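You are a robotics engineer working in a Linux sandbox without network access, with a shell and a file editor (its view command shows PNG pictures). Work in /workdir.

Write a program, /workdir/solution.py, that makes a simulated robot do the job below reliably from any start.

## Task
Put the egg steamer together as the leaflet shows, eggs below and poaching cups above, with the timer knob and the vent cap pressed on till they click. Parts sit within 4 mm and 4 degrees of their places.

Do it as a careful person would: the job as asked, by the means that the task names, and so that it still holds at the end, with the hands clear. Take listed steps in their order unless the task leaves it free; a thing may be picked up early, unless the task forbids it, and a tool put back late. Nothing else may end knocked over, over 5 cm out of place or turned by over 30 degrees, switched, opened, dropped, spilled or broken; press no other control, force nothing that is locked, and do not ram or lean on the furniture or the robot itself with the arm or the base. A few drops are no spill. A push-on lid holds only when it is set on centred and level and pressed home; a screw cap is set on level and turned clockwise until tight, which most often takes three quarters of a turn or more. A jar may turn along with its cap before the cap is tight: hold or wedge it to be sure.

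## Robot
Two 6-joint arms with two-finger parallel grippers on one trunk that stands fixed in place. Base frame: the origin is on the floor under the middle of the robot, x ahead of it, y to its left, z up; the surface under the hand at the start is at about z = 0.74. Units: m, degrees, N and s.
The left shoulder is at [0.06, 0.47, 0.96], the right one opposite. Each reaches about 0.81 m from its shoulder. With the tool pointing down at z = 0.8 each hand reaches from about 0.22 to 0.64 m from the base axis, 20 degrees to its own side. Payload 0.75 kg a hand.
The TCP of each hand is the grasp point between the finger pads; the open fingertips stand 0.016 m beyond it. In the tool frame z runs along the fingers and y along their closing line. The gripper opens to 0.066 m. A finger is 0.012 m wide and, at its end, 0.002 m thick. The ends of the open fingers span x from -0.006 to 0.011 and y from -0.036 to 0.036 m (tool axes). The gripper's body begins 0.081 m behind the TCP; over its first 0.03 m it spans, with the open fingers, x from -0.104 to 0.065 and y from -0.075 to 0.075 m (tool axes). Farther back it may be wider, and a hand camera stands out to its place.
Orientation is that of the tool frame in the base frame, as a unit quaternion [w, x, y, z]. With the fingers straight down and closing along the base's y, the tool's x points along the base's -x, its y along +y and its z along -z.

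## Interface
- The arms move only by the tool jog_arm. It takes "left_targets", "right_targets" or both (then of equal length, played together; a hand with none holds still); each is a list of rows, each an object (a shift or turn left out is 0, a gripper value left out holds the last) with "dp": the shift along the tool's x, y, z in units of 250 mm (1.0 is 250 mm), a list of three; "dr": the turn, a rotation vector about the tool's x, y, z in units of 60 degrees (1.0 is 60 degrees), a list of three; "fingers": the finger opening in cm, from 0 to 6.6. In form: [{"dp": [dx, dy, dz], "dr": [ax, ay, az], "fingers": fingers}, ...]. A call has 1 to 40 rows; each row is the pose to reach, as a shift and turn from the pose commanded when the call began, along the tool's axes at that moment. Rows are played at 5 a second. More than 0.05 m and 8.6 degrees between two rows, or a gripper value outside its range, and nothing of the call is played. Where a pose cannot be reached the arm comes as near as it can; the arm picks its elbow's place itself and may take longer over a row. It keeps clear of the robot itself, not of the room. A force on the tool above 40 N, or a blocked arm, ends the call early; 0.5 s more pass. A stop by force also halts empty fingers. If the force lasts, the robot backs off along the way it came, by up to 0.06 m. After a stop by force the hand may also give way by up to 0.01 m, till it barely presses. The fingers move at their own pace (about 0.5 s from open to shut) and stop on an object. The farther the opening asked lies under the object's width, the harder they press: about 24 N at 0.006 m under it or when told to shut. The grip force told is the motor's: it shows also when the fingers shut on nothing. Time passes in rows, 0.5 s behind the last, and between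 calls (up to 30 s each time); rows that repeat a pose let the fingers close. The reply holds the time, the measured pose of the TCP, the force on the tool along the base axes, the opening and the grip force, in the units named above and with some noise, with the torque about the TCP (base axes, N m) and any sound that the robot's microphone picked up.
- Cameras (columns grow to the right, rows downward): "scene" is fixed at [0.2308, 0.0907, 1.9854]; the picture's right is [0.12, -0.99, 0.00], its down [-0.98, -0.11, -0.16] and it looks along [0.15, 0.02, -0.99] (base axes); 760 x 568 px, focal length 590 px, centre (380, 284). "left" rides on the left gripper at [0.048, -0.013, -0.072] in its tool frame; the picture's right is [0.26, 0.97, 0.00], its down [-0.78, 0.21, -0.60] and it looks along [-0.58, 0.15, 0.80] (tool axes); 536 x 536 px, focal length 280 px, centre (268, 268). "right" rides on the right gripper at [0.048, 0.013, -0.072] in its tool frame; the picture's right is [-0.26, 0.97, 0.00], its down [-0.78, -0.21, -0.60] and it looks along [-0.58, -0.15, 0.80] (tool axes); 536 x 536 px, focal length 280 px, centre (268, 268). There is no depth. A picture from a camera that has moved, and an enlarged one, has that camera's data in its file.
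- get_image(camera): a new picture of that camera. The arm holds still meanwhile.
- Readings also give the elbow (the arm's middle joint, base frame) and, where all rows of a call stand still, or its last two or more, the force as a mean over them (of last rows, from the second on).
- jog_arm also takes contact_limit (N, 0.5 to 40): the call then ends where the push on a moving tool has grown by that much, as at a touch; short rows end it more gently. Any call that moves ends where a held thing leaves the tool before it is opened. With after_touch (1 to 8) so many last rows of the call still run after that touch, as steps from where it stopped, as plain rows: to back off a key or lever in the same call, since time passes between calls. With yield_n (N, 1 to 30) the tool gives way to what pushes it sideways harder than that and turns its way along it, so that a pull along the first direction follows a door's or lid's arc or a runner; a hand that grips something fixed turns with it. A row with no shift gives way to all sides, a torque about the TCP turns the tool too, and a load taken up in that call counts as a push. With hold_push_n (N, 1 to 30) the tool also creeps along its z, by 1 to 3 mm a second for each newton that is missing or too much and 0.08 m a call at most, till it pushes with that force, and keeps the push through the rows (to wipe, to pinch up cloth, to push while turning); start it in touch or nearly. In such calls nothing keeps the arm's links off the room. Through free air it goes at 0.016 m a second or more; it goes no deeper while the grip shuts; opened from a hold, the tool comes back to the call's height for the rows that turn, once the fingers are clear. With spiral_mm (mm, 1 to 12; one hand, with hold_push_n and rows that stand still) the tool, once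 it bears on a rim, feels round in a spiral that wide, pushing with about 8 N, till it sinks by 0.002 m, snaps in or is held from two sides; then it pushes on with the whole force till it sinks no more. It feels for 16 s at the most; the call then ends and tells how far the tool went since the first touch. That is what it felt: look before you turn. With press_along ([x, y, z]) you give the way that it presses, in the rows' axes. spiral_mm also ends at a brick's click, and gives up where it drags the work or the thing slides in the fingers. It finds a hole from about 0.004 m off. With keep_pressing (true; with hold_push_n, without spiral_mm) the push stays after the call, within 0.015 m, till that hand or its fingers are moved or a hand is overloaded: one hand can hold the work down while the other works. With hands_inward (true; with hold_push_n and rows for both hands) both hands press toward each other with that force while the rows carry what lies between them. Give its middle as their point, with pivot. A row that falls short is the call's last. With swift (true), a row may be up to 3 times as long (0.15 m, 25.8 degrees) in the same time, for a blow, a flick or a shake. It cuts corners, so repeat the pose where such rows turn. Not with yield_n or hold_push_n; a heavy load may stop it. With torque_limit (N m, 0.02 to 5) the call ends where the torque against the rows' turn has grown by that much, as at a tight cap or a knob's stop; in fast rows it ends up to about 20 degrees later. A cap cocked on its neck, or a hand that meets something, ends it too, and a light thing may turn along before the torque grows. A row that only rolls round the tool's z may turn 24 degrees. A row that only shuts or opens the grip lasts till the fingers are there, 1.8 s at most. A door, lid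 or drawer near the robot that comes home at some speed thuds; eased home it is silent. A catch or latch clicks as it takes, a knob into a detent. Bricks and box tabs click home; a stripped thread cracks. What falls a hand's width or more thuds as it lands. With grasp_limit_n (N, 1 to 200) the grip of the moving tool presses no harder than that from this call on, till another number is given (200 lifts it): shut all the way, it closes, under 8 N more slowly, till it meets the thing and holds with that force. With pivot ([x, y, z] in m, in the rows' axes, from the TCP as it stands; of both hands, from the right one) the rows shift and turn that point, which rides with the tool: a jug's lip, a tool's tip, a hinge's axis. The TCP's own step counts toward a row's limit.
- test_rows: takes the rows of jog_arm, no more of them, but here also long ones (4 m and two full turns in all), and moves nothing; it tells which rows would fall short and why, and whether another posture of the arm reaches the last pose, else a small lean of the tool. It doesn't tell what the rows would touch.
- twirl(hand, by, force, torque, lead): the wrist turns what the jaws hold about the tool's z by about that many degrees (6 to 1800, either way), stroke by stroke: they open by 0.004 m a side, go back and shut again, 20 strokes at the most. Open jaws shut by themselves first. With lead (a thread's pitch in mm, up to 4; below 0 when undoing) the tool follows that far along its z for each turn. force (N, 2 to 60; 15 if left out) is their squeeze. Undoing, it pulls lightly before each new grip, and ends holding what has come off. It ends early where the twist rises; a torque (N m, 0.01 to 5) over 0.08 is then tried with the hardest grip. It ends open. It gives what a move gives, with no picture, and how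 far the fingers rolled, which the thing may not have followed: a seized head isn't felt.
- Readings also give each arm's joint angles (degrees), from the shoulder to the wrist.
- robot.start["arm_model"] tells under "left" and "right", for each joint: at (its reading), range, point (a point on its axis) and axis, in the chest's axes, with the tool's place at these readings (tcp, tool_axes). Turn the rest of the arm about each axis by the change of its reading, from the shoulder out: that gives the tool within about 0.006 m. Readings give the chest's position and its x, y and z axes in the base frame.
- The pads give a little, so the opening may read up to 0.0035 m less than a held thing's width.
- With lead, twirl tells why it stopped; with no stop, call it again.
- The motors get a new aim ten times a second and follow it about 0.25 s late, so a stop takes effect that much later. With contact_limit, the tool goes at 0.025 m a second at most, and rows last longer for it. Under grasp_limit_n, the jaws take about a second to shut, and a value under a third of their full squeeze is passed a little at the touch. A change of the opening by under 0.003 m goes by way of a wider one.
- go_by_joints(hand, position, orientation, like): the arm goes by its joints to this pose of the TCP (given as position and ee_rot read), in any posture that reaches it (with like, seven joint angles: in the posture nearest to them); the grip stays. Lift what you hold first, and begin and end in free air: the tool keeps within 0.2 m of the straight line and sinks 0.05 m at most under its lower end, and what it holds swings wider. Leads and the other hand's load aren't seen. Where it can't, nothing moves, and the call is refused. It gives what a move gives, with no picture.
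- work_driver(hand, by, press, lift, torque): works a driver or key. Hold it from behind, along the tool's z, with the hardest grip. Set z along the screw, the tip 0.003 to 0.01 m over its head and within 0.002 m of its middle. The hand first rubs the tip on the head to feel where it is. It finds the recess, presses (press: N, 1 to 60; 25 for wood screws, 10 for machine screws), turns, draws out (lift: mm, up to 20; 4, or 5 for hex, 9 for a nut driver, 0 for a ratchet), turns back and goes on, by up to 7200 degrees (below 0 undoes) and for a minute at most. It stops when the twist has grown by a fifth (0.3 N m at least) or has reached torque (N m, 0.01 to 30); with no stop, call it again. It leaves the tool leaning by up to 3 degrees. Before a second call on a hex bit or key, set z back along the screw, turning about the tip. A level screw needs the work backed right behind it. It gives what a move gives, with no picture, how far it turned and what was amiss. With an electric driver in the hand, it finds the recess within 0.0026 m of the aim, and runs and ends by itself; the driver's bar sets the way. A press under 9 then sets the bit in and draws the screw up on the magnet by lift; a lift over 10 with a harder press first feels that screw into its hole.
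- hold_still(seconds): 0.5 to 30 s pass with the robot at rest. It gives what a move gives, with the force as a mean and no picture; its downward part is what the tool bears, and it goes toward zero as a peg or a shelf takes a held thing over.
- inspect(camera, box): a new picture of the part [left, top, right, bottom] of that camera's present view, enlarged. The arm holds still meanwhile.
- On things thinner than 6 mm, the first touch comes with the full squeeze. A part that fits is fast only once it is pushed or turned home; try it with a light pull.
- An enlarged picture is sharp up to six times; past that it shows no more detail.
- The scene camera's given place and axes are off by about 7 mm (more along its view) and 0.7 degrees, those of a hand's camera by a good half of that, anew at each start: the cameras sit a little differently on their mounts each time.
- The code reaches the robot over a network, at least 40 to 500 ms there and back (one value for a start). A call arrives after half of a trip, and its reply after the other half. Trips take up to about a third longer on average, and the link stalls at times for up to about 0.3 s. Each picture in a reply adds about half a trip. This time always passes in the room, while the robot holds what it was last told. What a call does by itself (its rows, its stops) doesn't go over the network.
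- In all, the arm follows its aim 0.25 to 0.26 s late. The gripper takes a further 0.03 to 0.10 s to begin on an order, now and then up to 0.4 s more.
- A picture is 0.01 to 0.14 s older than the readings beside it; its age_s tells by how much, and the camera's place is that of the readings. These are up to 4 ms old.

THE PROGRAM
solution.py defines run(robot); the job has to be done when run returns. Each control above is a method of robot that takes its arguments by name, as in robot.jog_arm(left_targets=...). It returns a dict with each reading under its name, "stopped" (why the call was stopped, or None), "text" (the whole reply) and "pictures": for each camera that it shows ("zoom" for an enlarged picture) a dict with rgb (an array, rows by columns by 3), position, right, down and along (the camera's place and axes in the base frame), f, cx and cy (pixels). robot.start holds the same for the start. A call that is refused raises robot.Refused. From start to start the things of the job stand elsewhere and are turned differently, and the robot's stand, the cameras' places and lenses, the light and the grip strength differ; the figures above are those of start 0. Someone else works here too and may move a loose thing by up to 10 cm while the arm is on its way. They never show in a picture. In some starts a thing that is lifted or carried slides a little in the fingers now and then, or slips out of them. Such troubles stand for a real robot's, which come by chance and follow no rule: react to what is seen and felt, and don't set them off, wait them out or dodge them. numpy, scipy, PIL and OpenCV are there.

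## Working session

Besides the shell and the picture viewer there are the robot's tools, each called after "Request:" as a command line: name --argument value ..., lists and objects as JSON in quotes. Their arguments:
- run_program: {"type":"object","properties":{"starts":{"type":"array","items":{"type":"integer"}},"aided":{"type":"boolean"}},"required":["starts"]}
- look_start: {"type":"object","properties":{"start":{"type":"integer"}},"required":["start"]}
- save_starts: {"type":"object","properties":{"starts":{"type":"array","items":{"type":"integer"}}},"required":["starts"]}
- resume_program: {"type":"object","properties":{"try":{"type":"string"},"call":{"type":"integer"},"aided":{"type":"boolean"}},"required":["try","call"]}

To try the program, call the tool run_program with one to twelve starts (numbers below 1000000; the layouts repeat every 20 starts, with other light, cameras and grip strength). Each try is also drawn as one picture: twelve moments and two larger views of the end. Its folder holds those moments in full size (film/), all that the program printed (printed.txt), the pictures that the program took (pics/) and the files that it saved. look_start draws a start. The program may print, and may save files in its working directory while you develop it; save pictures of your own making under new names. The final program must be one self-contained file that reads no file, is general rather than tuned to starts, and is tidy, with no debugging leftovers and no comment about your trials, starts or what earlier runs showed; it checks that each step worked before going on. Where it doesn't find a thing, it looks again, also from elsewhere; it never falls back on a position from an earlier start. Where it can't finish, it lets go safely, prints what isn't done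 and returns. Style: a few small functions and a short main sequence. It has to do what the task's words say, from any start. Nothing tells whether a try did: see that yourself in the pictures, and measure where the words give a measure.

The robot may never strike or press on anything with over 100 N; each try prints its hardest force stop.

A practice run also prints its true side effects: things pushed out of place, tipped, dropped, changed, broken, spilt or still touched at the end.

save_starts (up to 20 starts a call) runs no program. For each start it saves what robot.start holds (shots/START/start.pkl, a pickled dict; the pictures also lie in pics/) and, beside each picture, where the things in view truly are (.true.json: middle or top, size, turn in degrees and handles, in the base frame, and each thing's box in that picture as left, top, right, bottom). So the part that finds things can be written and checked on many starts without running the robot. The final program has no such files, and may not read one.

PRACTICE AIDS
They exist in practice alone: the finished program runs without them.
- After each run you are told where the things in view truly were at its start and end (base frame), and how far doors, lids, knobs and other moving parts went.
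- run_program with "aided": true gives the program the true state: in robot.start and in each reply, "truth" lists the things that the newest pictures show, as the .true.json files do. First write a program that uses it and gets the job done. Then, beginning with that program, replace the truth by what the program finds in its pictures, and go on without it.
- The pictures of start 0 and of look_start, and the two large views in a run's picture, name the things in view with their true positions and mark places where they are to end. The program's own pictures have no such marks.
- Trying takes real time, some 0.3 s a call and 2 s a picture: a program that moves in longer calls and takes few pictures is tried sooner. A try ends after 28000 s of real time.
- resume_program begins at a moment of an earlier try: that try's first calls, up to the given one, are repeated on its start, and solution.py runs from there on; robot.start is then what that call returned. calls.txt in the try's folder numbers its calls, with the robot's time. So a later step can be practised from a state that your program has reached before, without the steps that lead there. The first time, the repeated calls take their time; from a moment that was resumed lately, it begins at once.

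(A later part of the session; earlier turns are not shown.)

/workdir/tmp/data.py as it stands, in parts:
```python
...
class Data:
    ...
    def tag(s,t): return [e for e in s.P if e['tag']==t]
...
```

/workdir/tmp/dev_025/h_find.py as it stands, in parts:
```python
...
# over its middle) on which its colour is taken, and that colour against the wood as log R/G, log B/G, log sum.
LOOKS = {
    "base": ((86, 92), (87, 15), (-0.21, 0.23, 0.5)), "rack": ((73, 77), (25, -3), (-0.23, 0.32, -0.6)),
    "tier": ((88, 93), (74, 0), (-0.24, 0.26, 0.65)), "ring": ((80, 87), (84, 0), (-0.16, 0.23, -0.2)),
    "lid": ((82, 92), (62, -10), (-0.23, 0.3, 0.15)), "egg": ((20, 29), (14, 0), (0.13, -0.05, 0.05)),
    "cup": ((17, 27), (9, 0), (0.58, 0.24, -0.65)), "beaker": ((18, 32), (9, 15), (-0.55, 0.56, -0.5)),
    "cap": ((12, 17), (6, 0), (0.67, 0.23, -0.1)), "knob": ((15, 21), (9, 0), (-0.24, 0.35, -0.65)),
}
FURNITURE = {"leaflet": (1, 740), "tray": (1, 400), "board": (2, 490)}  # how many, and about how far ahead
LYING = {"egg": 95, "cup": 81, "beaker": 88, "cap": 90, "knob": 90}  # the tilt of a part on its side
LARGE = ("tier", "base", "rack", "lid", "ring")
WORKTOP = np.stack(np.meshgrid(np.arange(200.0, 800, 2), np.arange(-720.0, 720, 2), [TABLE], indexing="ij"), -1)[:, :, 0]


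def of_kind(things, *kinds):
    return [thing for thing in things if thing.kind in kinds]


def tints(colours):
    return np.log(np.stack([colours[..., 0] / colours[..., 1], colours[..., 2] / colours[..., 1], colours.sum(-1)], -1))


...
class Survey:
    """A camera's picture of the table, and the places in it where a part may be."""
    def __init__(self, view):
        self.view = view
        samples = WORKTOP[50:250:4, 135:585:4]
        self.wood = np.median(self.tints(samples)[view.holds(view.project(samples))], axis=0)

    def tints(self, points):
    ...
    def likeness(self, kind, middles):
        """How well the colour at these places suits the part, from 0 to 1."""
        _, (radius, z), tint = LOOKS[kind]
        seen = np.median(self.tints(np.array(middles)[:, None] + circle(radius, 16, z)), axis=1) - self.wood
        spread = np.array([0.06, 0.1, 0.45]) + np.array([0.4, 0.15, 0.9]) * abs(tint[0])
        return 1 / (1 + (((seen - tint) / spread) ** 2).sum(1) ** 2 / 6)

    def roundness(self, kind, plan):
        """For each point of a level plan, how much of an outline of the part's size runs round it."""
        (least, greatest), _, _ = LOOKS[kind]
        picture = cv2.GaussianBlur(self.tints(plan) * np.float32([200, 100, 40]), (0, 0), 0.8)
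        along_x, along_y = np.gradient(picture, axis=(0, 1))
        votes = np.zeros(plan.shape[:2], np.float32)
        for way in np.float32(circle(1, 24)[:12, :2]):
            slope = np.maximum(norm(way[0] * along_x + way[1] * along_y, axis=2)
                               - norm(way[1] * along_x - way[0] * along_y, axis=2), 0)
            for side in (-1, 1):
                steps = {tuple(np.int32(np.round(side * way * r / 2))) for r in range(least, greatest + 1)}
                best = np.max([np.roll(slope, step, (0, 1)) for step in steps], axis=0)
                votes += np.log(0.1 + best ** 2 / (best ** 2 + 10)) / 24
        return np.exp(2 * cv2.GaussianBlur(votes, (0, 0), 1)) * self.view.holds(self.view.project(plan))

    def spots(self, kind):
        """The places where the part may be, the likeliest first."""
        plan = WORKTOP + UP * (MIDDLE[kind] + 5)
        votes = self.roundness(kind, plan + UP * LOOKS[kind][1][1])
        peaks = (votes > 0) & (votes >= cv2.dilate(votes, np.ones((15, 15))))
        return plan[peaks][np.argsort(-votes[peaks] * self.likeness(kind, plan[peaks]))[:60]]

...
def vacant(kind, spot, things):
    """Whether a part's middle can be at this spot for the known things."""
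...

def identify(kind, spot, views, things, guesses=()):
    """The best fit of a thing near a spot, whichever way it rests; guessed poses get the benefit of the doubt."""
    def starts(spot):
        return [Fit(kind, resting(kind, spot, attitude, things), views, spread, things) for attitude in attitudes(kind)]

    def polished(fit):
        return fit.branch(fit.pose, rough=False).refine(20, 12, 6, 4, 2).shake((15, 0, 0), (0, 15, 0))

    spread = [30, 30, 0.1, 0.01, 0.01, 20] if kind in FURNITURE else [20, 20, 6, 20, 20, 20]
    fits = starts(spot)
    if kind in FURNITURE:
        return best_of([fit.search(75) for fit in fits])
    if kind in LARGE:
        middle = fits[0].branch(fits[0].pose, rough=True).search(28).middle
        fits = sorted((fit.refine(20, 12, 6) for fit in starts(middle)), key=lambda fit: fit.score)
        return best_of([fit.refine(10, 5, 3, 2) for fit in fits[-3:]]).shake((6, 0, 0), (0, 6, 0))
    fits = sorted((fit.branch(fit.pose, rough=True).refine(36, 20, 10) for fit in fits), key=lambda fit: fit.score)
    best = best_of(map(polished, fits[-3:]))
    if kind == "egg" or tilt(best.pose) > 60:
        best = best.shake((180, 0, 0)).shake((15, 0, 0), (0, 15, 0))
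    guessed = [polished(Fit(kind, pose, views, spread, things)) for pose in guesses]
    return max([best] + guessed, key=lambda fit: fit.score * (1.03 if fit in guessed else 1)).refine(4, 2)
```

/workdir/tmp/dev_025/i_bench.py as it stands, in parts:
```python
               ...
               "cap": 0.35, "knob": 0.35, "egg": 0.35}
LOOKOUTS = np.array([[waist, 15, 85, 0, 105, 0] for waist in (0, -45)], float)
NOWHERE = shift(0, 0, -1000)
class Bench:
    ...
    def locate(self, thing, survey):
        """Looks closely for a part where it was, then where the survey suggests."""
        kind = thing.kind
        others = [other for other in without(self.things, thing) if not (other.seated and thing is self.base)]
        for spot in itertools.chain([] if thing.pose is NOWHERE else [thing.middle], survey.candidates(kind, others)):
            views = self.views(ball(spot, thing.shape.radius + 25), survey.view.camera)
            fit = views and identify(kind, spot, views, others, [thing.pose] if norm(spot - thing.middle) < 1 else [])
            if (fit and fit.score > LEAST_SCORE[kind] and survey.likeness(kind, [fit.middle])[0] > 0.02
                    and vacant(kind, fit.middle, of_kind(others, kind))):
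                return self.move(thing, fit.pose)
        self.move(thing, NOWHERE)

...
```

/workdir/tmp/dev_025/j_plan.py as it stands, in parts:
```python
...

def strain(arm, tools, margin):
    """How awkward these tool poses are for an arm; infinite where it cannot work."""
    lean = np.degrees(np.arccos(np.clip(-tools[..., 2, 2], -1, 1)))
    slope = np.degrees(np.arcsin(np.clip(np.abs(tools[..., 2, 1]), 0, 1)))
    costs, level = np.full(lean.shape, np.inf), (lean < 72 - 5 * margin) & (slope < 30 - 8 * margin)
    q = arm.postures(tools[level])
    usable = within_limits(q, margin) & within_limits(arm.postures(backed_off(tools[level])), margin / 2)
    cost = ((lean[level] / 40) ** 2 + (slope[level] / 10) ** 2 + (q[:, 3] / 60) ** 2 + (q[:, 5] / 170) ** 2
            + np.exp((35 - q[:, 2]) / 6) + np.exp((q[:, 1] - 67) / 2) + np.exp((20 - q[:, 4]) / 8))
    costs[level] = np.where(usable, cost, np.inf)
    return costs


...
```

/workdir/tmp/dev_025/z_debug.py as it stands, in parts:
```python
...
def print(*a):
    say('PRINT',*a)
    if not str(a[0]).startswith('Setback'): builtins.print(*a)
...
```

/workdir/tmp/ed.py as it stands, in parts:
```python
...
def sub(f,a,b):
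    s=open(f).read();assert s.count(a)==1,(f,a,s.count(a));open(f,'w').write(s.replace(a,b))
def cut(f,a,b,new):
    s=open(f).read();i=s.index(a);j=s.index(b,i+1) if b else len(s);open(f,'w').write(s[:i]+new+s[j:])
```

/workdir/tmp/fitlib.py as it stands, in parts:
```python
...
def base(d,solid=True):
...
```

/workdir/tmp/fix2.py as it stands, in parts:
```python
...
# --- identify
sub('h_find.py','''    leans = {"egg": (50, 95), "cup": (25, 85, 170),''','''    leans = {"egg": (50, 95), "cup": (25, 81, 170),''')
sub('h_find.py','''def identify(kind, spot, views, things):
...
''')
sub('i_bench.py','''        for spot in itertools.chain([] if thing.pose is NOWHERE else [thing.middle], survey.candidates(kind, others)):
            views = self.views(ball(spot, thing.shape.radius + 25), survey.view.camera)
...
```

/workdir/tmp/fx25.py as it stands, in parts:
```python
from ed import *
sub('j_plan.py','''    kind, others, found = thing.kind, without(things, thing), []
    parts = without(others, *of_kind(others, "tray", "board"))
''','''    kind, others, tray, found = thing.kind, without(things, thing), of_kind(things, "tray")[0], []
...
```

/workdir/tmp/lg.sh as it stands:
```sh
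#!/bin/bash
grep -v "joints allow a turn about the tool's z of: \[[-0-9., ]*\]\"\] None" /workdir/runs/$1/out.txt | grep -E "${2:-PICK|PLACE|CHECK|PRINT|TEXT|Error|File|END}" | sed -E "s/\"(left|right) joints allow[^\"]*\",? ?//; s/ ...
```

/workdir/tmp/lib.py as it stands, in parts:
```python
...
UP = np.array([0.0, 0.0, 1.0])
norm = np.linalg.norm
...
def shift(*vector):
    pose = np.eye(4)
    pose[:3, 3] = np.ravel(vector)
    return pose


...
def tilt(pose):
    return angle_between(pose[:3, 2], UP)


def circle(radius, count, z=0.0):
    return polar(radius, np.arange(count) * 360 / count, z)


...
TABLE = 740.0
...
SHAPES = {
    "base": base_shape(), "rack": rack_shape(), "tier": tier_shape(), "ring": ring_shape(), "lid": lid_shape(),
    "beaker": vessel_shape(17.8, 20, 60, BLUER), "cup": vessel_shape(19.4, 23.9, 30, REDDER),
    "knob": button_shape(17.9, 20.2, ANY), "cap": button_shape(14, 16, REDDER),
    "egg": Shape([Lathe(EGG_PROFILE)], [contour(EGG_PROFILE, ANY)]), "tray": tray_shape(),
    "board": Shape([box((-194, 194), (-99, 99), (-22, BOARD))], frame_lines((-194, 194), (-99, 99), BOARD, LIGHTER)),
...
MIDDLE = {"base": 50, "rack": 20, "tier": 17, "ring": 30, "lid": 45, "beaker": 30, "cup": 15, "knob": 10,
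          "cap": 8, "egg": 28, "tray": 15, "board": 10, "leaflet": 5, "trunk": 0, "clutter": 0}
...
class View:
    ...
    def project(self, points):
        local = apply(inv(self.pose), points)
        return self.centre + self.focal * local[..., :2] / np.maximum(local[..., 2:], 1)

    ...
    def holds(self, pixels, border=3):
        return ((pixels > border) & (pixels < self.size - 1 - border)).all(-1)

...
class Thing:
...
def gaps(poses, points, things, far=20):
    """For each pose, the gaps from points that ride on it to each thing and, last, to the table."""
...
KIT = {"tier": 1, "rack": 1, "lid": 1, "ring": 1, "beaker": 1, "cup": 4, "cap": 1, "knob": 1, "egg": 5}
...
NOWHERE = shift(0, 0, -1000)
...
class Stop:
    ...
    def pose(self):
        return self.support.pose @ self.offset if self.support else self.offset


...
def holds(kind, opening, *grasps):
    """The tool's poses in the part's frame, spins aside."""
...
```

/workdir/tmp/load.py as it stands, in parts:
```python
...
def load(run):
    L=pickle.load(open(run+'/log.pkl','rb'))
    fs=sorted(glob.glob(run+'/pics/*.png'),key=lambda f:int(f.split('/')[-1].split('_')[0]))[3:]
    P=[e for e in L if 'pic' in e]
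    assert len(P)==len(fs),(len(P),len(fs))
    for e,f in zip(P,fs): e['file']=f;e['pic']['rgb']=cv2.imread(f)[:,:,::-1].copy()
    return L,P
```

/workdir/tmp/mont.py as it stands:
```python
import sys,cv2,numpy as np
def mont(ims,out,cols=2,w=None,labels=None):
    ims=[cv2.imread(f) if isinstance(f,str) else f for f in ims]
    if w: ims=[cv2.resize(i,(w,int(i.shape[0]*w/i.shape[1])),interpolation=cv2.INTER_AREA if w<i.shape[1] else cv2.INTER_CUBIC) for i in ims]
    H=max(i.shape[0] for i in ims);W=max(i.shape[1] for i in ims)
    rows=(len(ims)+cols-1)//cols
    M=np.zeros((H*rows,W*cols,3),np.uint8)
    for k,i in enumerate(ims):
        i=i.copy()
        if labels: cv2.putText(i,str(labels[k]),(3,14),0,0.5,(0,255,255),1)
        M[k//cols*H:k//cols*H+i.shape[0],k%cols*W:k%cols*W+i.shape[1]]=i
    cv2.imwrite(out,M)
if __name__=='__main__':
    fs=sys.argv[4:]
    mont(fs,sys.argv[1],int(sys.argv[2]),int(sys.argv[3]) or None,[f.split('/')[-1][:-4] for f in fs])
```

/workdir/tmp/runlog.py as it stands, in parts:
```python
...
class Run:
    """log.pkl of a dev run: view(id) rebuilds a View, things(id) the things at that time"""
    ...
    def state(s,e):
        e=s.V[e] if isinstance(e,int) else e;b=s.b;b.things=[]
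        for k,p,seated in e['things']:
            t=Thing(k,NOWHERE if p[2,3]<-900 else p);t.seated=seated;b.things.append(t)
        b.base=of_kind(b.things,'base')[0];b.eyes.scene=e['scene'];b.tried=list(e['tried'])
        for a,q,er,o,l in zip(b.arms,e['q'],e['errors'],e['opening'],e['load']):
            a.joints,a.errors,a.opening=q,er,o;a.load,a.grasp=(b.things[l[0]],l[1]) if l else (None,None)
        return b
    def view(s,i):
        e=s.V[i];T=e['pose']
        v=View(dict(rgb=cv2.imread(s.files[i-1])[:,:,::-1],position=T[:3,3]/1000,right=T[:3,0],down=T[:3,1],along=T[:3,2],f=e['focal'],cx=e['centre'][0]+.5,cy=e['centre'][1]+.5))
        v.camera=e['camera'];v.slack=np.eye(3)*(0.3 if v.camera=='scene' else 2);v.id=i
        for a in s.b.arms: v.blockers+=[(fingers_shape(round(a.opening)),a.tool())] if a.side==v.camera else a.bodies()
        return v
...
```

```bash
cd /workdir/tmp; cat > s97.py <<'EOF'
from runlog import *
R=Run('025_start97')
ids=[i for i,e in R.V.items() if 'zoom' not in R.files[i-1]]
b=R.state(max(R.V));off=b.base.pose[:3,3]-[580,-19.5,740]
TR={'tier':[[386,-391,767]],'rack':[[379,372,770]],'lid':[[613,-380,795]],'ring':[[615,299,780]],'beaker':[[339,-225,780]],'cup':[[455,211,763],[304,176,760],[354,-1,765],[354,-79,765]],'cap':[[619,-234,748]],'knob':[[446,-165,758]],
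'egg':[[472,122,767],[375,63,774],[532,-260,761],[463,-264,764],[527,148,760]]}
use=[i for i in ids if 212<R.V[i]['t']<647 and (R.V[i]['camera']=='scene' or R.V[i]['t']>213)]
for i in use:
    b=R.state(i);v=R.view(i);S=Survey(v);things=[b.base];s=''
    for kind,cs in TR.items():
        cs=np.array(cs)+off;sp=np.array([p for p in S.spots(kind) if vacant(kind,p,things)])
        D=norm((sp[:,None]-cs)[...,:2],axis=2);near=D<max(22,.3*SHAPES[kind].radius);r=np.where(near.any(0),near.argmax(0),-1)
        s+=f' {kind}:'+','.join('%d/%d'%(k,D[k,j]) if k>=0 else 'X' if v.holds(v.project(cs[j])) else '-' for j,k in enumerate(r))
        things+=[Thing(kind,shift(c-UP*MIDDLE[kind])) for c in cs]
    print(i,v.camera,R.files[i-1][-13:],s,'like',(100*S.likeness('egg',cs)).round())
EOF
python3 s97.py; sed -i 's/;pickle.dump(SP.*//' t2.py; ./par.sh t2.py > t2_old.txt
cat > fx26.py <<'EOF'
from ed import *
sub('h_find.py','''WORKTOP = np.stack(np.meshgrid(np.arange(200.0, 800, 2), np.arange(-720.0, 720, 2), [TABLE], indexing="ij"), -1)[:, :, 0]
''','''WORKTOP = np.array([(200, 800), (-720, 720)])
''')
sub('h_find.py','''def tints(colours):''','''def level_grid(xs, ys, z):
    return np.stack(np.meshgrid(xs, ys, [z], indexing="ij"), -1)[:, :, 0]


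def tints(colours):''')
sub('h_find.py','''WORKTOP[50:250:4, 135:585:4]''','''level_grid(range(300, 700, 8), range(-450, 450, 8), TABLE)''')
sub('h_find.py','''    def roundness(self''','''    def plan(self, kind):
        """A grid at the part's height. For a small part it widens as a slanting look draws the outline out."""
        eye, z = self.view.pose[:3, 3], TABLE + MIDDLE[kind] + 5
        height = 1e5 if kind in LARGE else max(eye[2] - z, 50)
        limits = np.arcsinh((WORKTOP - eye[:2, None]) / height)
        return level_grid(*(eye[k] + height * np.sinh(np.arange(*limits[k], 2 / height)) for k in (0, 1)), z)

    def roundness(self''')
sub('h_find.py','''plan = WORKTOP + UP * (MIDDLE[kind] + 5)''','''plan = self.plan(kind)''')
EOF
python3 fx26.py; python3 s97.py;  ./par.sh t2.py > t2_new.txt; paste -d'\n' t2_old.txt t2_new.txt | sed 's/base.*beaker/beaker/'
```

```text
38 scene 102_scene.png  tier:0/8 rack:0/7 lid:X ring:X beaker:11/8 cup:X,6/11,8/8,26/8 cap:0/3 knob:0/16 egg:X,7/11,X,X,41/12 like [ 9. 24. 10. 12. 12.]
260 left /339_left.png  tier:- rack:0/5 lid:- ring:19/13 beaker:- cup:42/13,-,-,- cap:- knob:- egg:-,-,-,-,- like [ 0. 30. 79. 35.  9.]
368 left /453_left.png  tier:- rack:0/4 lid:- ring:X beaker:- cup:1/4,0/6,X,X cap:- knob:3/9 egg:3/5,1/3,-,-,2/13 like [36. 40.  7. 11. 48.]
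441 right 532_right.png  tier:0/4 rack:- lid:0/3 ring:- beaker:X cup:-,-,-,- cap:X knob:- egg:-,-,X,X,- like [34.  7.  8. 16. 43.]
38 scene 102_scene.png  tier:0/8 rack:0/7 lid:X ring:X beaker:0/11 cup:X,0/8,3/20,2/17 cap:0/1 knob:0/14 egg:26/8,12/14,X,19/12,25/15 like [ 9. 24. 10. 12. 12.]
260 left /339_left.png  tier:- rack:0/5 lid:- ring:20/13 beaker:- cup:-,-,-,- cap:- knob:- egg:-,-,-,-,- like [ 0. 30. 79. 35.  9.]
368 left /453_left.png  tier:- rack:0/5 lid:- ring:X beaker:- cup:1/5,0/7,X,X cap:- knob:5/8 egg:3/6,2/5,-,-,0/9 like [36. 40.  7. 11. 48.]
441 right 532_right.png  tier:0/4 rack:- lid:0/3 ring:- beaker:X cup:-,-,-,- cap:X knob:- egg:-,-,X,X,- like [34.  7.  8. 16. 43.]
20  beaker:0/5 cup:0,1,2,3/8 cap:0/0 knob:0/2 egg:0,1,2,3,4/6
20  beaker:0/7 cup:0,1,2,3/7 cap:0/0 knob:0/3 egg:0,1,2,3,4/6
21  beaker:0/5 cup:0,1,2,3/5 cap:0/2 knob:0/6 egg:0,1,2,3,4/5
21  beaker:0/3 cup:0,1,2,3/5 cap:0/2 knob:0/4 egg:0,1,2,3,4/5
22  beaker:0/2 cup:0,1,2,3/6 cap:0/1 knob:0/2 egg:0,1,2,3,4/5
22  beaker:0/0 cup:0,1,2,3/7 cap:0/2 knob:0/5 egg:0,1,2,3,4/5
23  beaker:0/1 cup:0,1,2,3/6 cap:0/2 knob:0/2 egg:0,1,2,3,4/5
23  beaker:0/0 cup:0,1,2,3/7 cap:0/0 knob:0/0 egg:0,1,2,3,4/4
24  beaker:0/5 cup:0,1,2,4/7 cap:0/4 knob:0/4 egg:0,1,2,3,4/5
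24  beaker:0/5 cup:0,1,2,3/7 cap:0/3 knob:0/4 egg:0,1,2,3,4/4
25  beaker:0/1 cup:0,1,2,3/4 cap:0/1 knob:0/2 egg:0,1,2,3,4/6
25  beaker:0/1 cup:0,1,2,3/5 cap:0/1 knob:0/2 egg:0,1,2,3,4/7
26  beaker:0/1 cup:0,1,2,3/5 cap:0/2 knob:0/7 egg:0,1,2,3,4/8
26  beaker:0/3 cup:0,1,2,3/6 cap:0/2 knob:0/5 egg:0,1,2,3,4/8
27  beaker:0/8 cup:0,1,2,3/5 cap:0/3 knob:0/6 egg:0,1,2,3,4/10
27  beaker:0/7 cup:0,1,2,3/5 cap:0/3 knob:0/5 egg:0,1,2,3,4/12
28  beaker:0/3 cup:0,1,2,3/6 cap:0/1 knob:0/4 egg:0,1,2,3,4/5
28  beaker:0/3 cup:0,1,2,3/5 cap:0/0 knob:0/5 egg:0,1,2,3,4/6
29  beaker:0/4 cup:0,1,2,3/3 cap:0/1 knob:0/4 egg:0,1,2,3,4/4
29  beaker:0/3 cup:0,1,2,3/3 cap:0/1 knob:0/5 egg:0,1,2,3,4/4
30  beaker:0/4 cup:0,1,2,3/6 cap:0/2 knob:0/4 egg:0,1,2,3,4/4
30  beaker:0/4 cup:0,1,2,3/7 cap:0/1 knob:0/6 egg:0,1,2,3,4/3
31  beaker:0/2 cup:0,1,2,3/4 cap:0/3 knob:0/8 egg:0,1,2,3,4/3
31  beaker:0/3 cup:0,1,2,3/5 cap:0/4 knob:0/9 egg:0,1,2,3,4/3
32  beaker:0/8 cup:0,1,2,4/3 cap:0/2 knob:0/11 egg:0,1,2,3,4/9
32  beaker:0/8 cup:0,1,2,4/5 cap:0/2 knob:0/9 egg:0,1,2,3,4/9
33  beaker:0/7 cup:0,1,2,3/4 cap:0/1 knob:0/7 egg:0,1,2,3,4/3
33  beaker:0/6 cup:0,1,2,3/4 cap:0/2 knob:0/7 egg:0,1,2,3,4/2
34  beaker:0/3 cup:0,1,2,3/5 cap:0/0 knob:0/2 egg:0,1,2,3,4/2
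34  beaker:0/1 cup:0,1,2,3/4 cap:0/1 knob:0/1 egg:0,1,2,3,4/2
35  beaker:0/10 cup:0,1,2,3/11 cap:0/1 knob:0/10 egg:0,1,2,3,4/4
35  beaker:0/9 cup:0,1,2,3/12 cap:0/0 knob:0/8 egg:0,1,2,3,4/3
36  beaker:0/4 cup:0,1,2,3/4 cap:0/0 knob:0/4 egg:0,1,2,3,4/6
36  beaker:0/5 cup:0,1,2,3/4 cap:0/0 knob:0/4 egg:0,1,2,3,4/7
37  beaker:0/4 cup:0,1,2,3/3 cap:0/2 knob:0/2 egg:0,1,2,3,4/6
37  beaker:0/3 cup:0,1,2,3/3 cap:0/1 knob:0/3 egg:0,1,2,3,4/6
38  beaker:0/1 cup:0,1,2,3/5 cap:0/1 knob:0/6 egg:0,1,2,3,4/5
38  beaker:0/1 cup:0,1,2,3/4 cap:0/3 knob:0/5 egg:0,1,2,3,4/5
39  beaker:0/3 cup:0,1,2,3/3 cap:0/2 knob:0/8 egg:0,1,2,3,4/8
39  beaker:0/3 cup:0,1,2,3/5 cap:0/4 knob:0/7 egg:0,1,2,3,4/8
```

```bash
cd /workdir/tmp; cat > s98.py <<'EOF'
from runlog import *
R=Run('025_start97')
ids=[i for i,e in R.V.items() if 'zoom' not in R.files[i-1]]
b=R.state(max(R.V));off=b.base.pose[:3,3]-[580,-19.5,740]
eggs=np.array([[472,122,767],[375,63,774],[532,-260,761],[463,-264,764],[527,148,760]])+off
ims=[]
print([(i,R.V[i]['camera'],round(R.V[i]['t'])) for i in ids if R.V[i]['camera']!='scene' and R.V[i]['t']>213])
for i in (38,260,368,441):
    b=R.state(i);v=R.view(i);S=Survey(v);sp=S.spots('egg')
    print(i,'wood',(100*S.wood).round(),'base',(100*(np.median(S.tints(b.base.middle+circle(88.5,32,15)),axis=0))).round(),'eggs',(100*(np.median(S.tints(eggs[:,None]+circle(14,16,0)),axis=1)-S.wood)).round().astype(int).tolist())
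    im=np.uint8(np.clip(v.rgb-8,0,255))[:,:,::-1].copy()
    for k,p in enumerate(v.project(sp[:14])): cv2.putText(im,str(k),tuple(np.int32(p-[5,-5])),0,.5,(0,255,0),2)
    im=cv2.resize(im,None,fx=536/im.shape[0],fy=536/im.shape[0]);ims.append(im)
ims[2]=cv2.copyMakeBorder(ims[2],0,0,0,ims[0].shape[1]-536,0)
cv2.imwrite('v.jpg',np.vstack([np.hstack(ims[:2]),np.hstack(ims[2:])]))
for n in range(20,40):
    d=Data(n);S=Survey(d.view(d.tag('whole')[0]));w=np.median(S.tints(d.base.middle+circle(88.5,32,15)),axis=0)
    E=np.array([t['c'] for t in d.truth if t['kind']=='egg']);e=np.median(np.median(S.tints(E[:,None]+circle(14,16,0)),axis=1),0)
    print(n,'wood',(100*S.wood).round(),'base-wood',(100*(w-S.wood)).round(),'egg-wood',(100*(e-S.wood)).round(),'egg-base',(100*(e-w)).round())
EOF
python3 s98.py
```

```text
[(260, 'left', 440), (368, 'left', 546), (441, 'right', 620), (599, 'right', 856), (743, 'right', 1164), (1044, 'right', 1980), (1047, 'right', 1988), (1050, 'right', 1998), (1053, 'right', 2002), (1164, 'right', 2260), (1409, 'left', 2890), (1431, 'left', 2912), (1450, 'right', 2940), (1518, 'left', 3053), (1531, 'left', 3066), (1547, 'right', 3091)]
38 wood [ 12. -17. 545.] base [[  7. -13. 626.]] eggs [[35, -29, -4], [30, -22, -3], [33, -29, 11], [33, -27, 9], [33, -27, 0]]
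260 wood [ 16. -20. 518.] base [[ 15. -20. 410.]] eggs [[84, -26, -11], [20, -25, 41], [17, -18, 8], [19, -25, 22], [-11, 13, -48]]
368 wood [ 19. -17. 563.] base [[  2.  -7. 659.]] eggs [[23, -24, 5], [22, -23, 13], [32, -34, -12], [-8, 6, -86], [21, -22, -6]]
441 wood [  9. -13. 589.] base [[  9.  -9. 473.]] eggs [[14, -26, 36], [25, -17, -143], [0, 3, -142], [-1, 4, -103], [12, -25, 1]]
20 wood [ 33. -41. 589.] base-wood [[-20.  26.  48.]] egg-wood [ 9.  2. 20.] egg-base [[ 29. -24. -29.]]
21 wood [ 31. -37. 599.] base-wood [[-19.  20.  48.]] egg-wood [ 14.  -8. -13.] egg-base [[ 33. -28. -61.]]
22 wood [ 21. -27. 587.] base-wood [[-18.  19.  52.]] egg-wood [14. -8. -3.] egg-base [[ 33. -27. -55.]]
23 wood [ 34. -36. 557.] base-wood [[-21.  22.  51.]] egg-wood [11. -2. 13.] egg-base [[ 31. -24. -37.]]
24 wood [ 29. -40. 572.] base-wood [[-19.  25.  59.]] egg-wood [15. -4. -7.] egg-base [[ 35. -29. -66.]]
25 wood [ 31. -41. 581.] base-wood [[-19.  21.  47.]] egg-wood [13. -8.  2.] egg-base [[ 32. -29. -46.]]
26 wood [ 26. -33. 580.] base-wood [[-22.  25.  64.]] egg-wood [ 8. -3. 23.] egg-base [[ 30. -28. -41.]]
27 wood [ 29. -30. 571.] base-wood [[-21.  22.  50.]] egg-wood [14. -9.  4.] egg-base [[ 34. -31. -45.]]
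28 wood [ 21. -32. 594.] base-wood [[-17.  21.  55.]] egg-wood [ 16. -10. -15.] egg-base [[ 33. -31. -70.]]
29 wood [ 24. -36. 576.] base-wood [[-20.  26.  70.]] egg-wood [12. -1. 16.] egg-base [[ 31. -27. -54.]]
30 wood [ 26. -33. 601.] base-wood [[-19.  19.  45.]] egg-wood [ 13. -11.  -5.] egg-base [[ 32. -29. -50.]]
31 wood [ 27. -30. 590.] base-wood [[-19.  22.  52.]] egg-wood [ 17.  -9. -14.] egg-base [[ 36. -31. -67.]]
32 wood [ 23. -26. 590.] base-wood [[-18.  18.  49.]] egg-wood [ 17. -13. -20.] egg-base [[ 35. -31. -69.]]
33 wood [ 33. -37. 575.] base-wood [[-20.  23.  51.]] egg-wood [14. -5.  7.] egg-base [[ 34. -28. -44.]]
34 wood [ 28. -40. 586.] base-wood [[-22.  24.  64.]] egg-wood [14. -8. -1.] egg-base [[ 36. -32. -65.]]
35 wood [ 27. -42. 572.] base-wood [[-23.  29.  74.]] egg-wood [10.  1.  9.] egg-base [[ 33. -28. -65.]]
36 wood [ 31. -38. 595.] base-wood [[-24.  25.  55.]] egg-wood [14. -8.  3.] egg-base [[ 38. -33. -52.]]
37 wood [ 32. -35. 593.] base-wood [[-19.  21.  50.]] egg-wood [13. -6.  4.] egg-base [[ 31. -27. -46.]]
38 wood [ 28. -37. 612.] base-wood [[-25.  27.  46.]] egg-wood [ 13.  -5. -13.] egg-base [[ 38. -32. -59.]]
39 wood [ 29. -32. 593.] base-wood [[-21.  23.  59.]] egg-wood [14. -7.  5.] egg-base [[ 34. -30. -54.]]
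```

View /workdir/tmp/v.jpg

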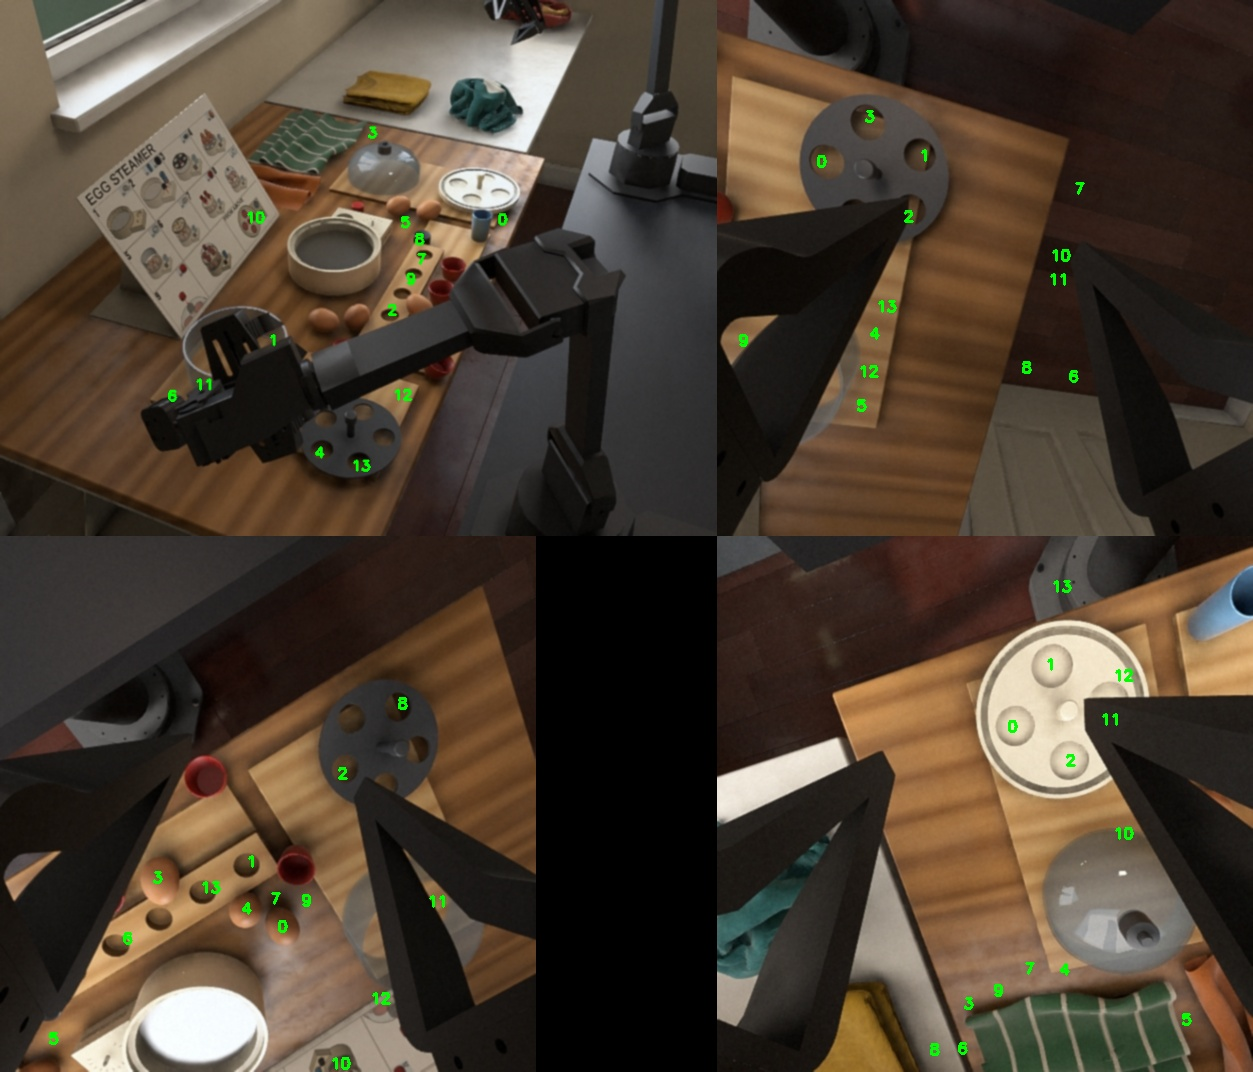

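```bash
cd /workdir/tmp; cat > s99.py <<'EOF'
from runlog import *
def woods(v):
    S=Survey(v);samples=level_grid(range(300, 700, 8), range(-450, 450, 8), TABLE)
    T=S.tints(samples)[v.holds(v.project(samples))];out=[np.median(T,0)]
    T=T[T[:,2]>np.percentile(T[:,2],75)-0.8];out.append(np.median(T,0))
    w=T[:,0]-T[:,1];T=T[w>0.5*np.percentile(w,90)];out.append(np.median(T,0))
    return S,np.array(out)
R=Run('025_start97')
b=R.state(max(R.V));off=b.base.pose[:3,3]-[580,-19.5,740]
eggs=np.array([[472,122,767],[375,63,774],[527,148,760]])+off
for i in (38,260,368,441):
    b=R.state(i);S,W=woods(R.view(i));e=np.median(np.median(S.tints(eggs[:,None]+circle(14,16,0)),axis=1),0);print(i,(100*W).round().tolist(),(100*(e-W)).round().tolist())
A=[];E=[]
for n in range(20,40):
    d=Data(n);S,W=woods(d.view(d.tag('whole')[0]));A.append(W-W[0])
    P=np.array([t['c'] for t in d.truth if t['kind']=='egg']);E.append(np.median(np.median(S.tints(P[:,None]+circle(14,16,0)),axis=1),0)-W)
print((100*np.mean(A,0)).round(1).tolist(),(100*np.std(A,0)).round(1).tolist());print((100*np.mean(E,0)).round(1).tolist(),(100*np.std(E,0)).round(1).tolist())
EOF
python3 s99.py | sed -E 's/(\.[0-9])[0-9]+/\1/g'
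```

```text
38 [[12.0, -17.0, 545.0], [16.0, -20.0, 562.0], [26.0, -33.0, 564.0]] [[33.0, -27.0, -3.0], [29.0, -24.0, -20.0], [19.0, -11.0, -21.0]]
260 [[16.0, -20.0, 518.0], [24.0, -35.0, 566.0], [26.0, -37.0, 577.0]] [[20.0, -25.0, -11.0], [12.0, -11.0, -59.0], [10.0, -8.0, -70.0]]
368 [[19.0, -17.0, 563.0], [23.0, -28.0, 586.0], [26.0, -37.0, 580.0]] [[22.0, -23.0, 5.0], [19.0, -12.0, -17.0], [16.0, -3.0, -12.0]]
441 [[9.0, -13.0, 589.0], [9.0, -15.0, 605.0], [27.0, -42.0, 599.0]] [[14.0, -25.0, 1.0], [14.0, -23.0, -15.0], [-4.0, 5.0, -9.0]]
[[0.0, 0.0, 0.0], [-0.2, -0.1, 2.0], [2.5, -2.7, -2.5]] [[0.0, 0.0, 0.0], [0.3, 0.2, 1.6], [0.6, 0.8, 2.0]]
[[13.3, -6.0, 0.6], [13.5, -6.0, -1.3], [10.8, -3.2, 3.2]] [[2.2, 3.7, 11.8], [2.4, 3.7, 12.1], [2.5, 3.5, 10.8]]
```

```bash
cd /workdir/tmp; cat > fx27.py <<'EOF'
from ed import *
cut('h_find.py','LOOKS = {','FURNITURE =','''LOOKS = {
    "base": ((86, 92), (87, 15), (-0.23, 0.26, 0.52)), "rack": ((73, 77), (25, -3), (-0.25, 0.35, -0.58)),
    "tier": ((88, 93), (74, 0), (-0.26, 0.29, 0.67)), "ring": ((80, 87), (84, 0), (-0.18, 0.26, -0.18)),
    "lid": ((82, 92), (62, -10), (-0.25, 0.33, 0.17)), "egg": ((20, 29), (14, 0), (0.12, -0.04, 0.03)),
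    "cup": ((17, 27), (9, 0), (0.56, 0.27, -0.63)), "beaker": ((18, 32), (9, 15), (-0.57, 0.59, -0.48)),
    "cap": ((12, 17), (6, 0), (0.65, 0.26, -0.08)), "knob": ((15, 21), (9, 0), (-0.26, 0.38, -0.63)),
}
''')
sub('h_find.py','''        self.wood = np.median(self.tints(samples)[view.holds(view.project(samples))], axis=0)
''','''        seen = self.tints(samples)[view.holds(view.project(samples))]
        lit = seen[seen[:, 2] > np.percentile(seen[:, 2], 75) - 0.8]
        warmth = lit[:, 0] - lit[:, 1]
        self.wood = np.median(lit[warmth > np.percentile(warmth, 90) - 0.42], axis=0)
''')
sub('i_bench.py','for waist in (0, -45)]','for waist in (-55, -30, -5)]')
sub('i_bench.py','''                    and vacant(kind, fit.middle, of_kind(others, kind))):
''','''                    and vacant(kind, fit.middle, of_kind(others, kind)) and not is_buried(fit, others)):
''')
sub('h_find.py','''def identify(kind''','''def is_buried(fit, things):
    """Whether a small part would be sunk into the table or into a large part."""
    return fit.kind not in LARGE and gaps([fit.pose], fit.shape.skin, of_kind(things, "base", "tier")).min() < -5


def identify(kind''')
sub('j_plan.py','''def strain(arm, tools, margin):
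    """How awkward these tool poses are for an arm; infinite where it cannot work."""
''','''def strain(arm, tools, margin, delicate=False):
    """How awkward these tool poses are for an arm; infinite where it cannot work.

    A wrist that is twisted and nearly straight wanders too much for delicate work.
    """
''')
sub('j_plan.py''',''',''',''') if 0 else 0
sub('j_plan.py','''+ np.exp((20 - q[:, 4]) / 8))
''','''+ np.exp((20 - q[:, 4]) / 8)
            + delicate * np.minimum(2 * (q[:, 3] / q[:, 4]) ** 4, 10))
''')
sub('j_plan.py','''        costs = np.array([[strain(arm, stop.pose @ spun, margin) + stop.cost for arm in bench.arms] for stop in stops])
''','''        delicate = [thing.kind == "egg" and bool(stop.support) for stop in stops]
        costs = np.array([[strain(arm, stop.pose @ spun, margin, delicate[k]) + stop.cost for arm in bench.arms]
                          for k, stop in enumerate(stops)])
''')
sub('j_plan.py','''if thing.kind == "egg" and stops[k].support:''','''if delicate[k]:''')
EOF
sed -i "/if 0 else 0/d" fx27.py; python3 fx27.py; python3 s97.py; ./par.sh t2.py > t2_new.txt; sed 's/\/[0-9]*//g' t2_old.txt > a.txt;  sed 's/\/[0-9]*//g' t2_new.txt > b.txt; diff a.txt b.txt
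```

```text
38 scene 102_scene.png  tier:0/8 rack:0/7 lid:X ring:X beaker:0/11 cup:X,0/8,3/20,1/17 cap:0/1 knob:0/14 egg:0/8,4/14,X,2/12,1/15 like [75. 98. 87. 92. 88.]
260 left /339_left.png  tier:- rack:0/5 lid:- ring:37/13 beaker:- cup:14/14,-,-,- cap:- knob:- egg:-,-,-,-,- like [ 0. 98. 82. 93.  1.]
368 left /453_left.png  tier:- rack:0/5 lid:- ring:X beaker:- cup:1/5,0/7,X,X cap:- knob:8/8 egg:1/6,2/5,-,-,0/9 like [ 99. 100.  46.   2.  98.]
441 right 532_right.png  tier:0/4 rack:- lid:0/3 ring:- beaker:X cup:-,-,-,- cap:X knob:- egg:-,-,X,X,- like [44.  6.  1.  1. 37.]
5c5
< 24  base:1 tier:0 rack:0 lid:0 ring:0 beaker:0 cup:0,1,2,4 cap:0 knob:0 egg:0,1,2,3,4
---
> 24  base:1 tier:0 rack:0 lid:0 ring:0 beaker:0 cup:0,1,2,3 cap:0 knob:0 egg:0,1,2,3,4
16c16
< 35  base:0 tier:0 rack:0 lid:0 ring:0 beaker:0 cup:0,1,2,3 cap:0 knob:0 egg:0,1,2,3,4
---
> 35  base:1 tier:0 rack:0 lid:0 ring:0 beaker:0 cup:0,1,2,3 cap:0 knob:0 egg:0,1,2,3,4
```

```bash
cd /workdir/tmp; cat > s100.py <<'EOF'
from runlog import *
for d in sorted(glob.glob('/workdir/runs/02[45]_start*')):
    R=Run(d.split('/')[-1]);worst={}
    for e in R.picks:
        b=R.state(e)
        for t in b.things:
            if t.kind in KIT and t.kind not in LARGE and t.pose is not NOWHERE:
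                g=gaps([t.pose],t.shape.skin,of_kind(b.things,'base','tier'))[0]
                if g.min()<worst.get(t.kind,(-2.8,))[0]: worst[t.kind]=(round(g.min(),1),int(g.argmin()),round(e['t']))
    print(d[-11:],worst,end=' ')
EOF
python3 s100.py | sed 's/np.float64//g'; export NOCAT=1 OMP_NUM_THREADS=1 OPENBLAS_NUM_THREADS=1; (python3 p1.py 20 26 31 35 > oa.txt 2>&1 &  python3 p1.py 34 30 37 39 > ob.txt 2>&1; wait); echo; cat oa.txt ob.txt | sed 's/knob:.*egg:/egg:/; s/ring:.*//'
```

```text
024_start60 {} 024_start61 {} 024_start64 {} 024_start65 {} 024_start67 {} 024_start68 {} 024_start69 {} 024_start70 {} 024_start73 {} 024_start74 {} 024_start76 {} 024_start78 {'cup': ((-3.8), 1, 1823)} 025_start80 {} 025_start82 {'cup': ((-20.4), 2, 202)} 025_start83 {'egg': ((-4.0), 2, 196)} 025_start86 {} 025_start91 {} 025_start92 {'cup': ((-3.2), 1, 1647)} 025_start93 {} 025_start94 {} 025_start95 {} 025_start97 {'cup': ((-16.8), 2, 946), 'egg': ((-7.5), 2, 648)} 025_start98 {} 025_start99 {} 
20 96s egg: l16/32=9 l48/47=18 r38/50> l24/23=10 l19/12u l46/47=12 r38/50> l9/8=8 SL2 
26 105s egg: r44/45=13 r48/57=37(m0.6) r7/0u r46/48=13 r1/9u r46/48=13 l56/56>(m0.6) r18/18=9 SL3 
31 76s egg: r47/48=15 l29/59=20 l9/0u r50/45=15 l49/54=22 l4/1u r52/42=20 SL3 
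35 116s [egg]r0/0> [egg]r0/0> egg: r39/39=12 r42/42=16 r36/36=13 r15/15=9 r5/1u r50/45=14 SL3 
34 119s [egg]l0/0> egg: r29/30=10 r37/35=14 r24/24=11 r45/44=16 l22/24> r6/6=8 SL2 
30 125s egg: slide[-10.9 -30.1]=10 l55/56=52(m0.6) l14/14=8 r14/15=8 l20/23=9 r14/12=8 SL2 
37 74s egg: r14/48=24 l7/36=9 r14/48=21 l35/54=14 r28/57=26 SL3 
39 89s [egg]r0/0> [egg]r0/0> egg: r24/24=10 r48/48=18 r12/12=9 l34/54=12 l44/51>(m0.6) r6/6=8 SL2 
```

```bash
cd /workdir/tmp; cat > s101.py <<'EOF'
from runlog import *
for n in (82,83,97):
    R=Run('025_start%d'%n)
    for e in R.picks[:1]+([R.V[max(R.V)]] if n==97 else []):
        b=R.state(e)
        for t in of_kind(b.things,'egg','cup'):
            g=gaps([t.pose],t.shape.skin,of_kind(b.things,'base','tier'))[0]
            if g.min()<-2: print(n,t.kind,t.middle,round(tilt(t.pose)),g)
EOF
python3 s101.py; cd ..; tmp/lg.sh 025_start82 'identify cup' 100 | head -14; tmp/lg.sh 025_start83 'identify egg' 100 | head -8
```

```text
82 cup [351.5 477.5 743.9] 51 [ 20.   20.  -20.4]
83 egg [606.4 284.2 757.2] 105 [20. 20. -4.]
97 cup [303.6 194.3 758.5] 20 [20.  20.  -2.3]
97 cup [619.4 212.7 747.1] 154 [ 20.   20.  -16.8]
97 egg [ 335.5 -364.6  754.7] 118 [20.  -6.8 -7.5]
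97 egg [   0.    0. -972.] 0 [   20.    20. -1740.]
97 egg [ 335.5 -366.2  753.5] 117 [20.  -5.7 -8.6]
97 egg [ 388.8 -419.6  760.7] 169 [20.  -5.4 -8. ]
 202.4 identify cup [323.2 258.1 765.7] 0.47 [50. 51. 39.] [48, 49, 50] 
 202.4 identify cup [301.2 53.5 765.4] 0.52 [51. 60. 43.] [51, 52, 53] 
 202.4 identify cup [576.4 -171.7 761.6] 0.11 [9. 12. 13.] [54, 55, 56] d002
 202.4 identify cup [577.5 -163.5 762.7] 0.10 [9. 3. 12.] [57, 58, 59] d003
 202.4 identify cup [740.2 82.9 761.1] 0.11 [15. 12. 6.] [60, 61, 62] d004
 202.4 identify cup [351.5 477.5 743.9] 0.35 [21. 2. 61.] [63, 64, 65] 
 202.4 identify cup [548.3 185.7 755.3] 0.49 [52. 48. 39.] [66, 67, 68] 
 362.2 identify cup [349.6 477.2 745.6] 0.34 [21. 4. 61.] [107, 108, 109] d011
 653.2 identify cup [354.2 490.9 765.3] 0.07 [13. 0. 2.] [175, 176, 177] d034
 653.2 identify cup [606. 312. 765.6] 0.51 [55. 50. 47.] [178, 179, 180] d035
 195.5 identify egg [418.9 170.5 780.3] 0.69 [82. 65. 55.] [66, 67, 68] 
 195.5 identify egg [491.2 307.4 760.4] 0.62 [74. 63. 49.] [69, 70, 71] 
 195.5 identify egg [606.4 284.2 757.2] 0.79 [80. 85. 26.] [72, 73, 74] 
 195.5 identify egg [419. 104.7 780.2] 0.71 [80. 76. 54.] [75, 76, 77] 
 195.5 identify egg [391.4 -45.6 770. ] 0.69 [70. 81. 56.] [78, 79, 80] 
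 855.1 identify egg [419.4 303.5 778.1] 0.60 [68. 64. 47.] [195, 196, 197] d051
 916.7 identify egg [536.8 158. 813.4] 0.79 [90. 80. 58.] [213, 214, 215] d064
```

```bash
cd /workdir; sed -i 's/"base", "tier")).min() < -5/"base", "tier")).min() < -6/' dev/h_find.py
```

```text
(no output)
```

Request:
save_starts --starts '[500,501,502,503,504,505,506,507,508,509,510,511,512,513,514,515,516,517,518,519]'

```text
shots/500: start.pkl, pics/000_scene.true.json, pics/000_right.true.json, pics/000_left.true.json
shots/501: start.pkl, pics/000_scene.true.json, pics/000_right.true.json, pics/000_left.true.json
shots/502: start.pkl, pics/000_scene.true.json, pics/000_right.true.json, pics/000_left.true.json
shots/503: start.pkl, pics/000_scene.true.json, pics/000_right.true.json, pics/000_left.true.json
shots/504: start.pkl, pics/000_scene.true.json, pics/000_right.true.json, pics/000_left.true.json
shots/505: start.pkl, pics/000_scene.true.json, pics/000_right.true.json, pics/000_left.true.json
shots/506: start.pkl, pics/000_scene.true.json, pics/000_right.true.json, pics/000_left.true.json
shots/507: start.pkl, pics/000_scene.true.json, pics/000_right.true.json, pics/000_left.true.json
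shots/508: start.pkl, pics/000_scene.true.json, pics/000_right.true.json, pics/000_left.true.json
shots/509: start.pkl, pics/000_scene.true.json, pics/000_right.true.json, pics/000_left.true.json
shots/510: start.pkl, pics/000_scene.true.json, pics/000_right.true.json, pics/000_left.true.json
shots/511: start.pkl, pics/000_scene.true.json, pics/000_right.true.json, pics/000_left.true.json
shots/512: start.pkl, pics/000_scene.true.json, pics/000_right.true.json, pics/000_left.true.json
shots/513: start.pkl, pics/000_scene.true.json, pics/000_right.true.json, pics/000_left.true.json
shots/514: start.pkl, pics/000_scene.true.json, pics/000_right.true.json, pics/000_left.true.json
shots/515: start.pkl, pics/000_scene.true.json, pics/000_right.true.json, pics/000_left.true.json
shots/516: start.pkl, pics/000_scene.true.json, pics/000_right.true.json, pics/000_left.true.json
shots/517: start.pkl, pics/000_scene.true.json, pics/000_right.true.json, pics/000_left.true.json
shots/518: start.pkl, pics/000_scene.true.json, pics/000_right.true.json, pics/000_left.true.json
shots/519: start.pkl, pics/000_scene.true.json, pics/000_right.true.json, pics/000_left.true.json
```

```bash
cd /workdir; python3 - <<'EOF'
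import json,numpy as np
for n in range(500,520):
    j=json.load(open(f'shots/{n}/pics/000_scene.json'));print(n,np.round(j['position'],1).tolist(),'%.0f'%np.degrees(np.arccos(-j['along'][2])),end=' | ')
EOF
python3 tmp/mont.py tmp/v.jpg 5 300 shots/5[01]?/pics/000_scene.png
```

```text
500 [0.2, 0.3, 2.0] 15 | 501 [0.1, 0.0, 1.9] 21 | 502 [0.2, 0.3, 1.9] 17 | 503 [0.3, 0.4, 1.9] 17 | 504 [0.2, 0.2, 1.9] 18 | 505 [0.1, 0.4, 2.2] 18 | 506 [0.0, -0.3, 1.8] 22 | 507 [0.2, 0.1, 2.0] 13 | 508 [0.0, -0.3, 2.2] 24 | 509 [0.2, 0.0, 1.9] 11 | 510 [0.2, 0.0, 1.9] 11 | 511 [-0.0, 0.3, 2.3] 20 | 512 [0.2, 0.5, 1.9] 22 | 513 [-0.0, 0.4, 2.2] 19 | 514 [0.1, -0.2, 2.2] 17 | 515 [0.0, -0.1, 1.9] 22 | 516 [-0.1, 0.0, 2.2] 20 | 517 [0.2, -0.2, 1.8] 20 | 518 [0.3, 0.3, 1.9] 10 | 519 [0.1, -0.1, 1.9] 16 | 
```

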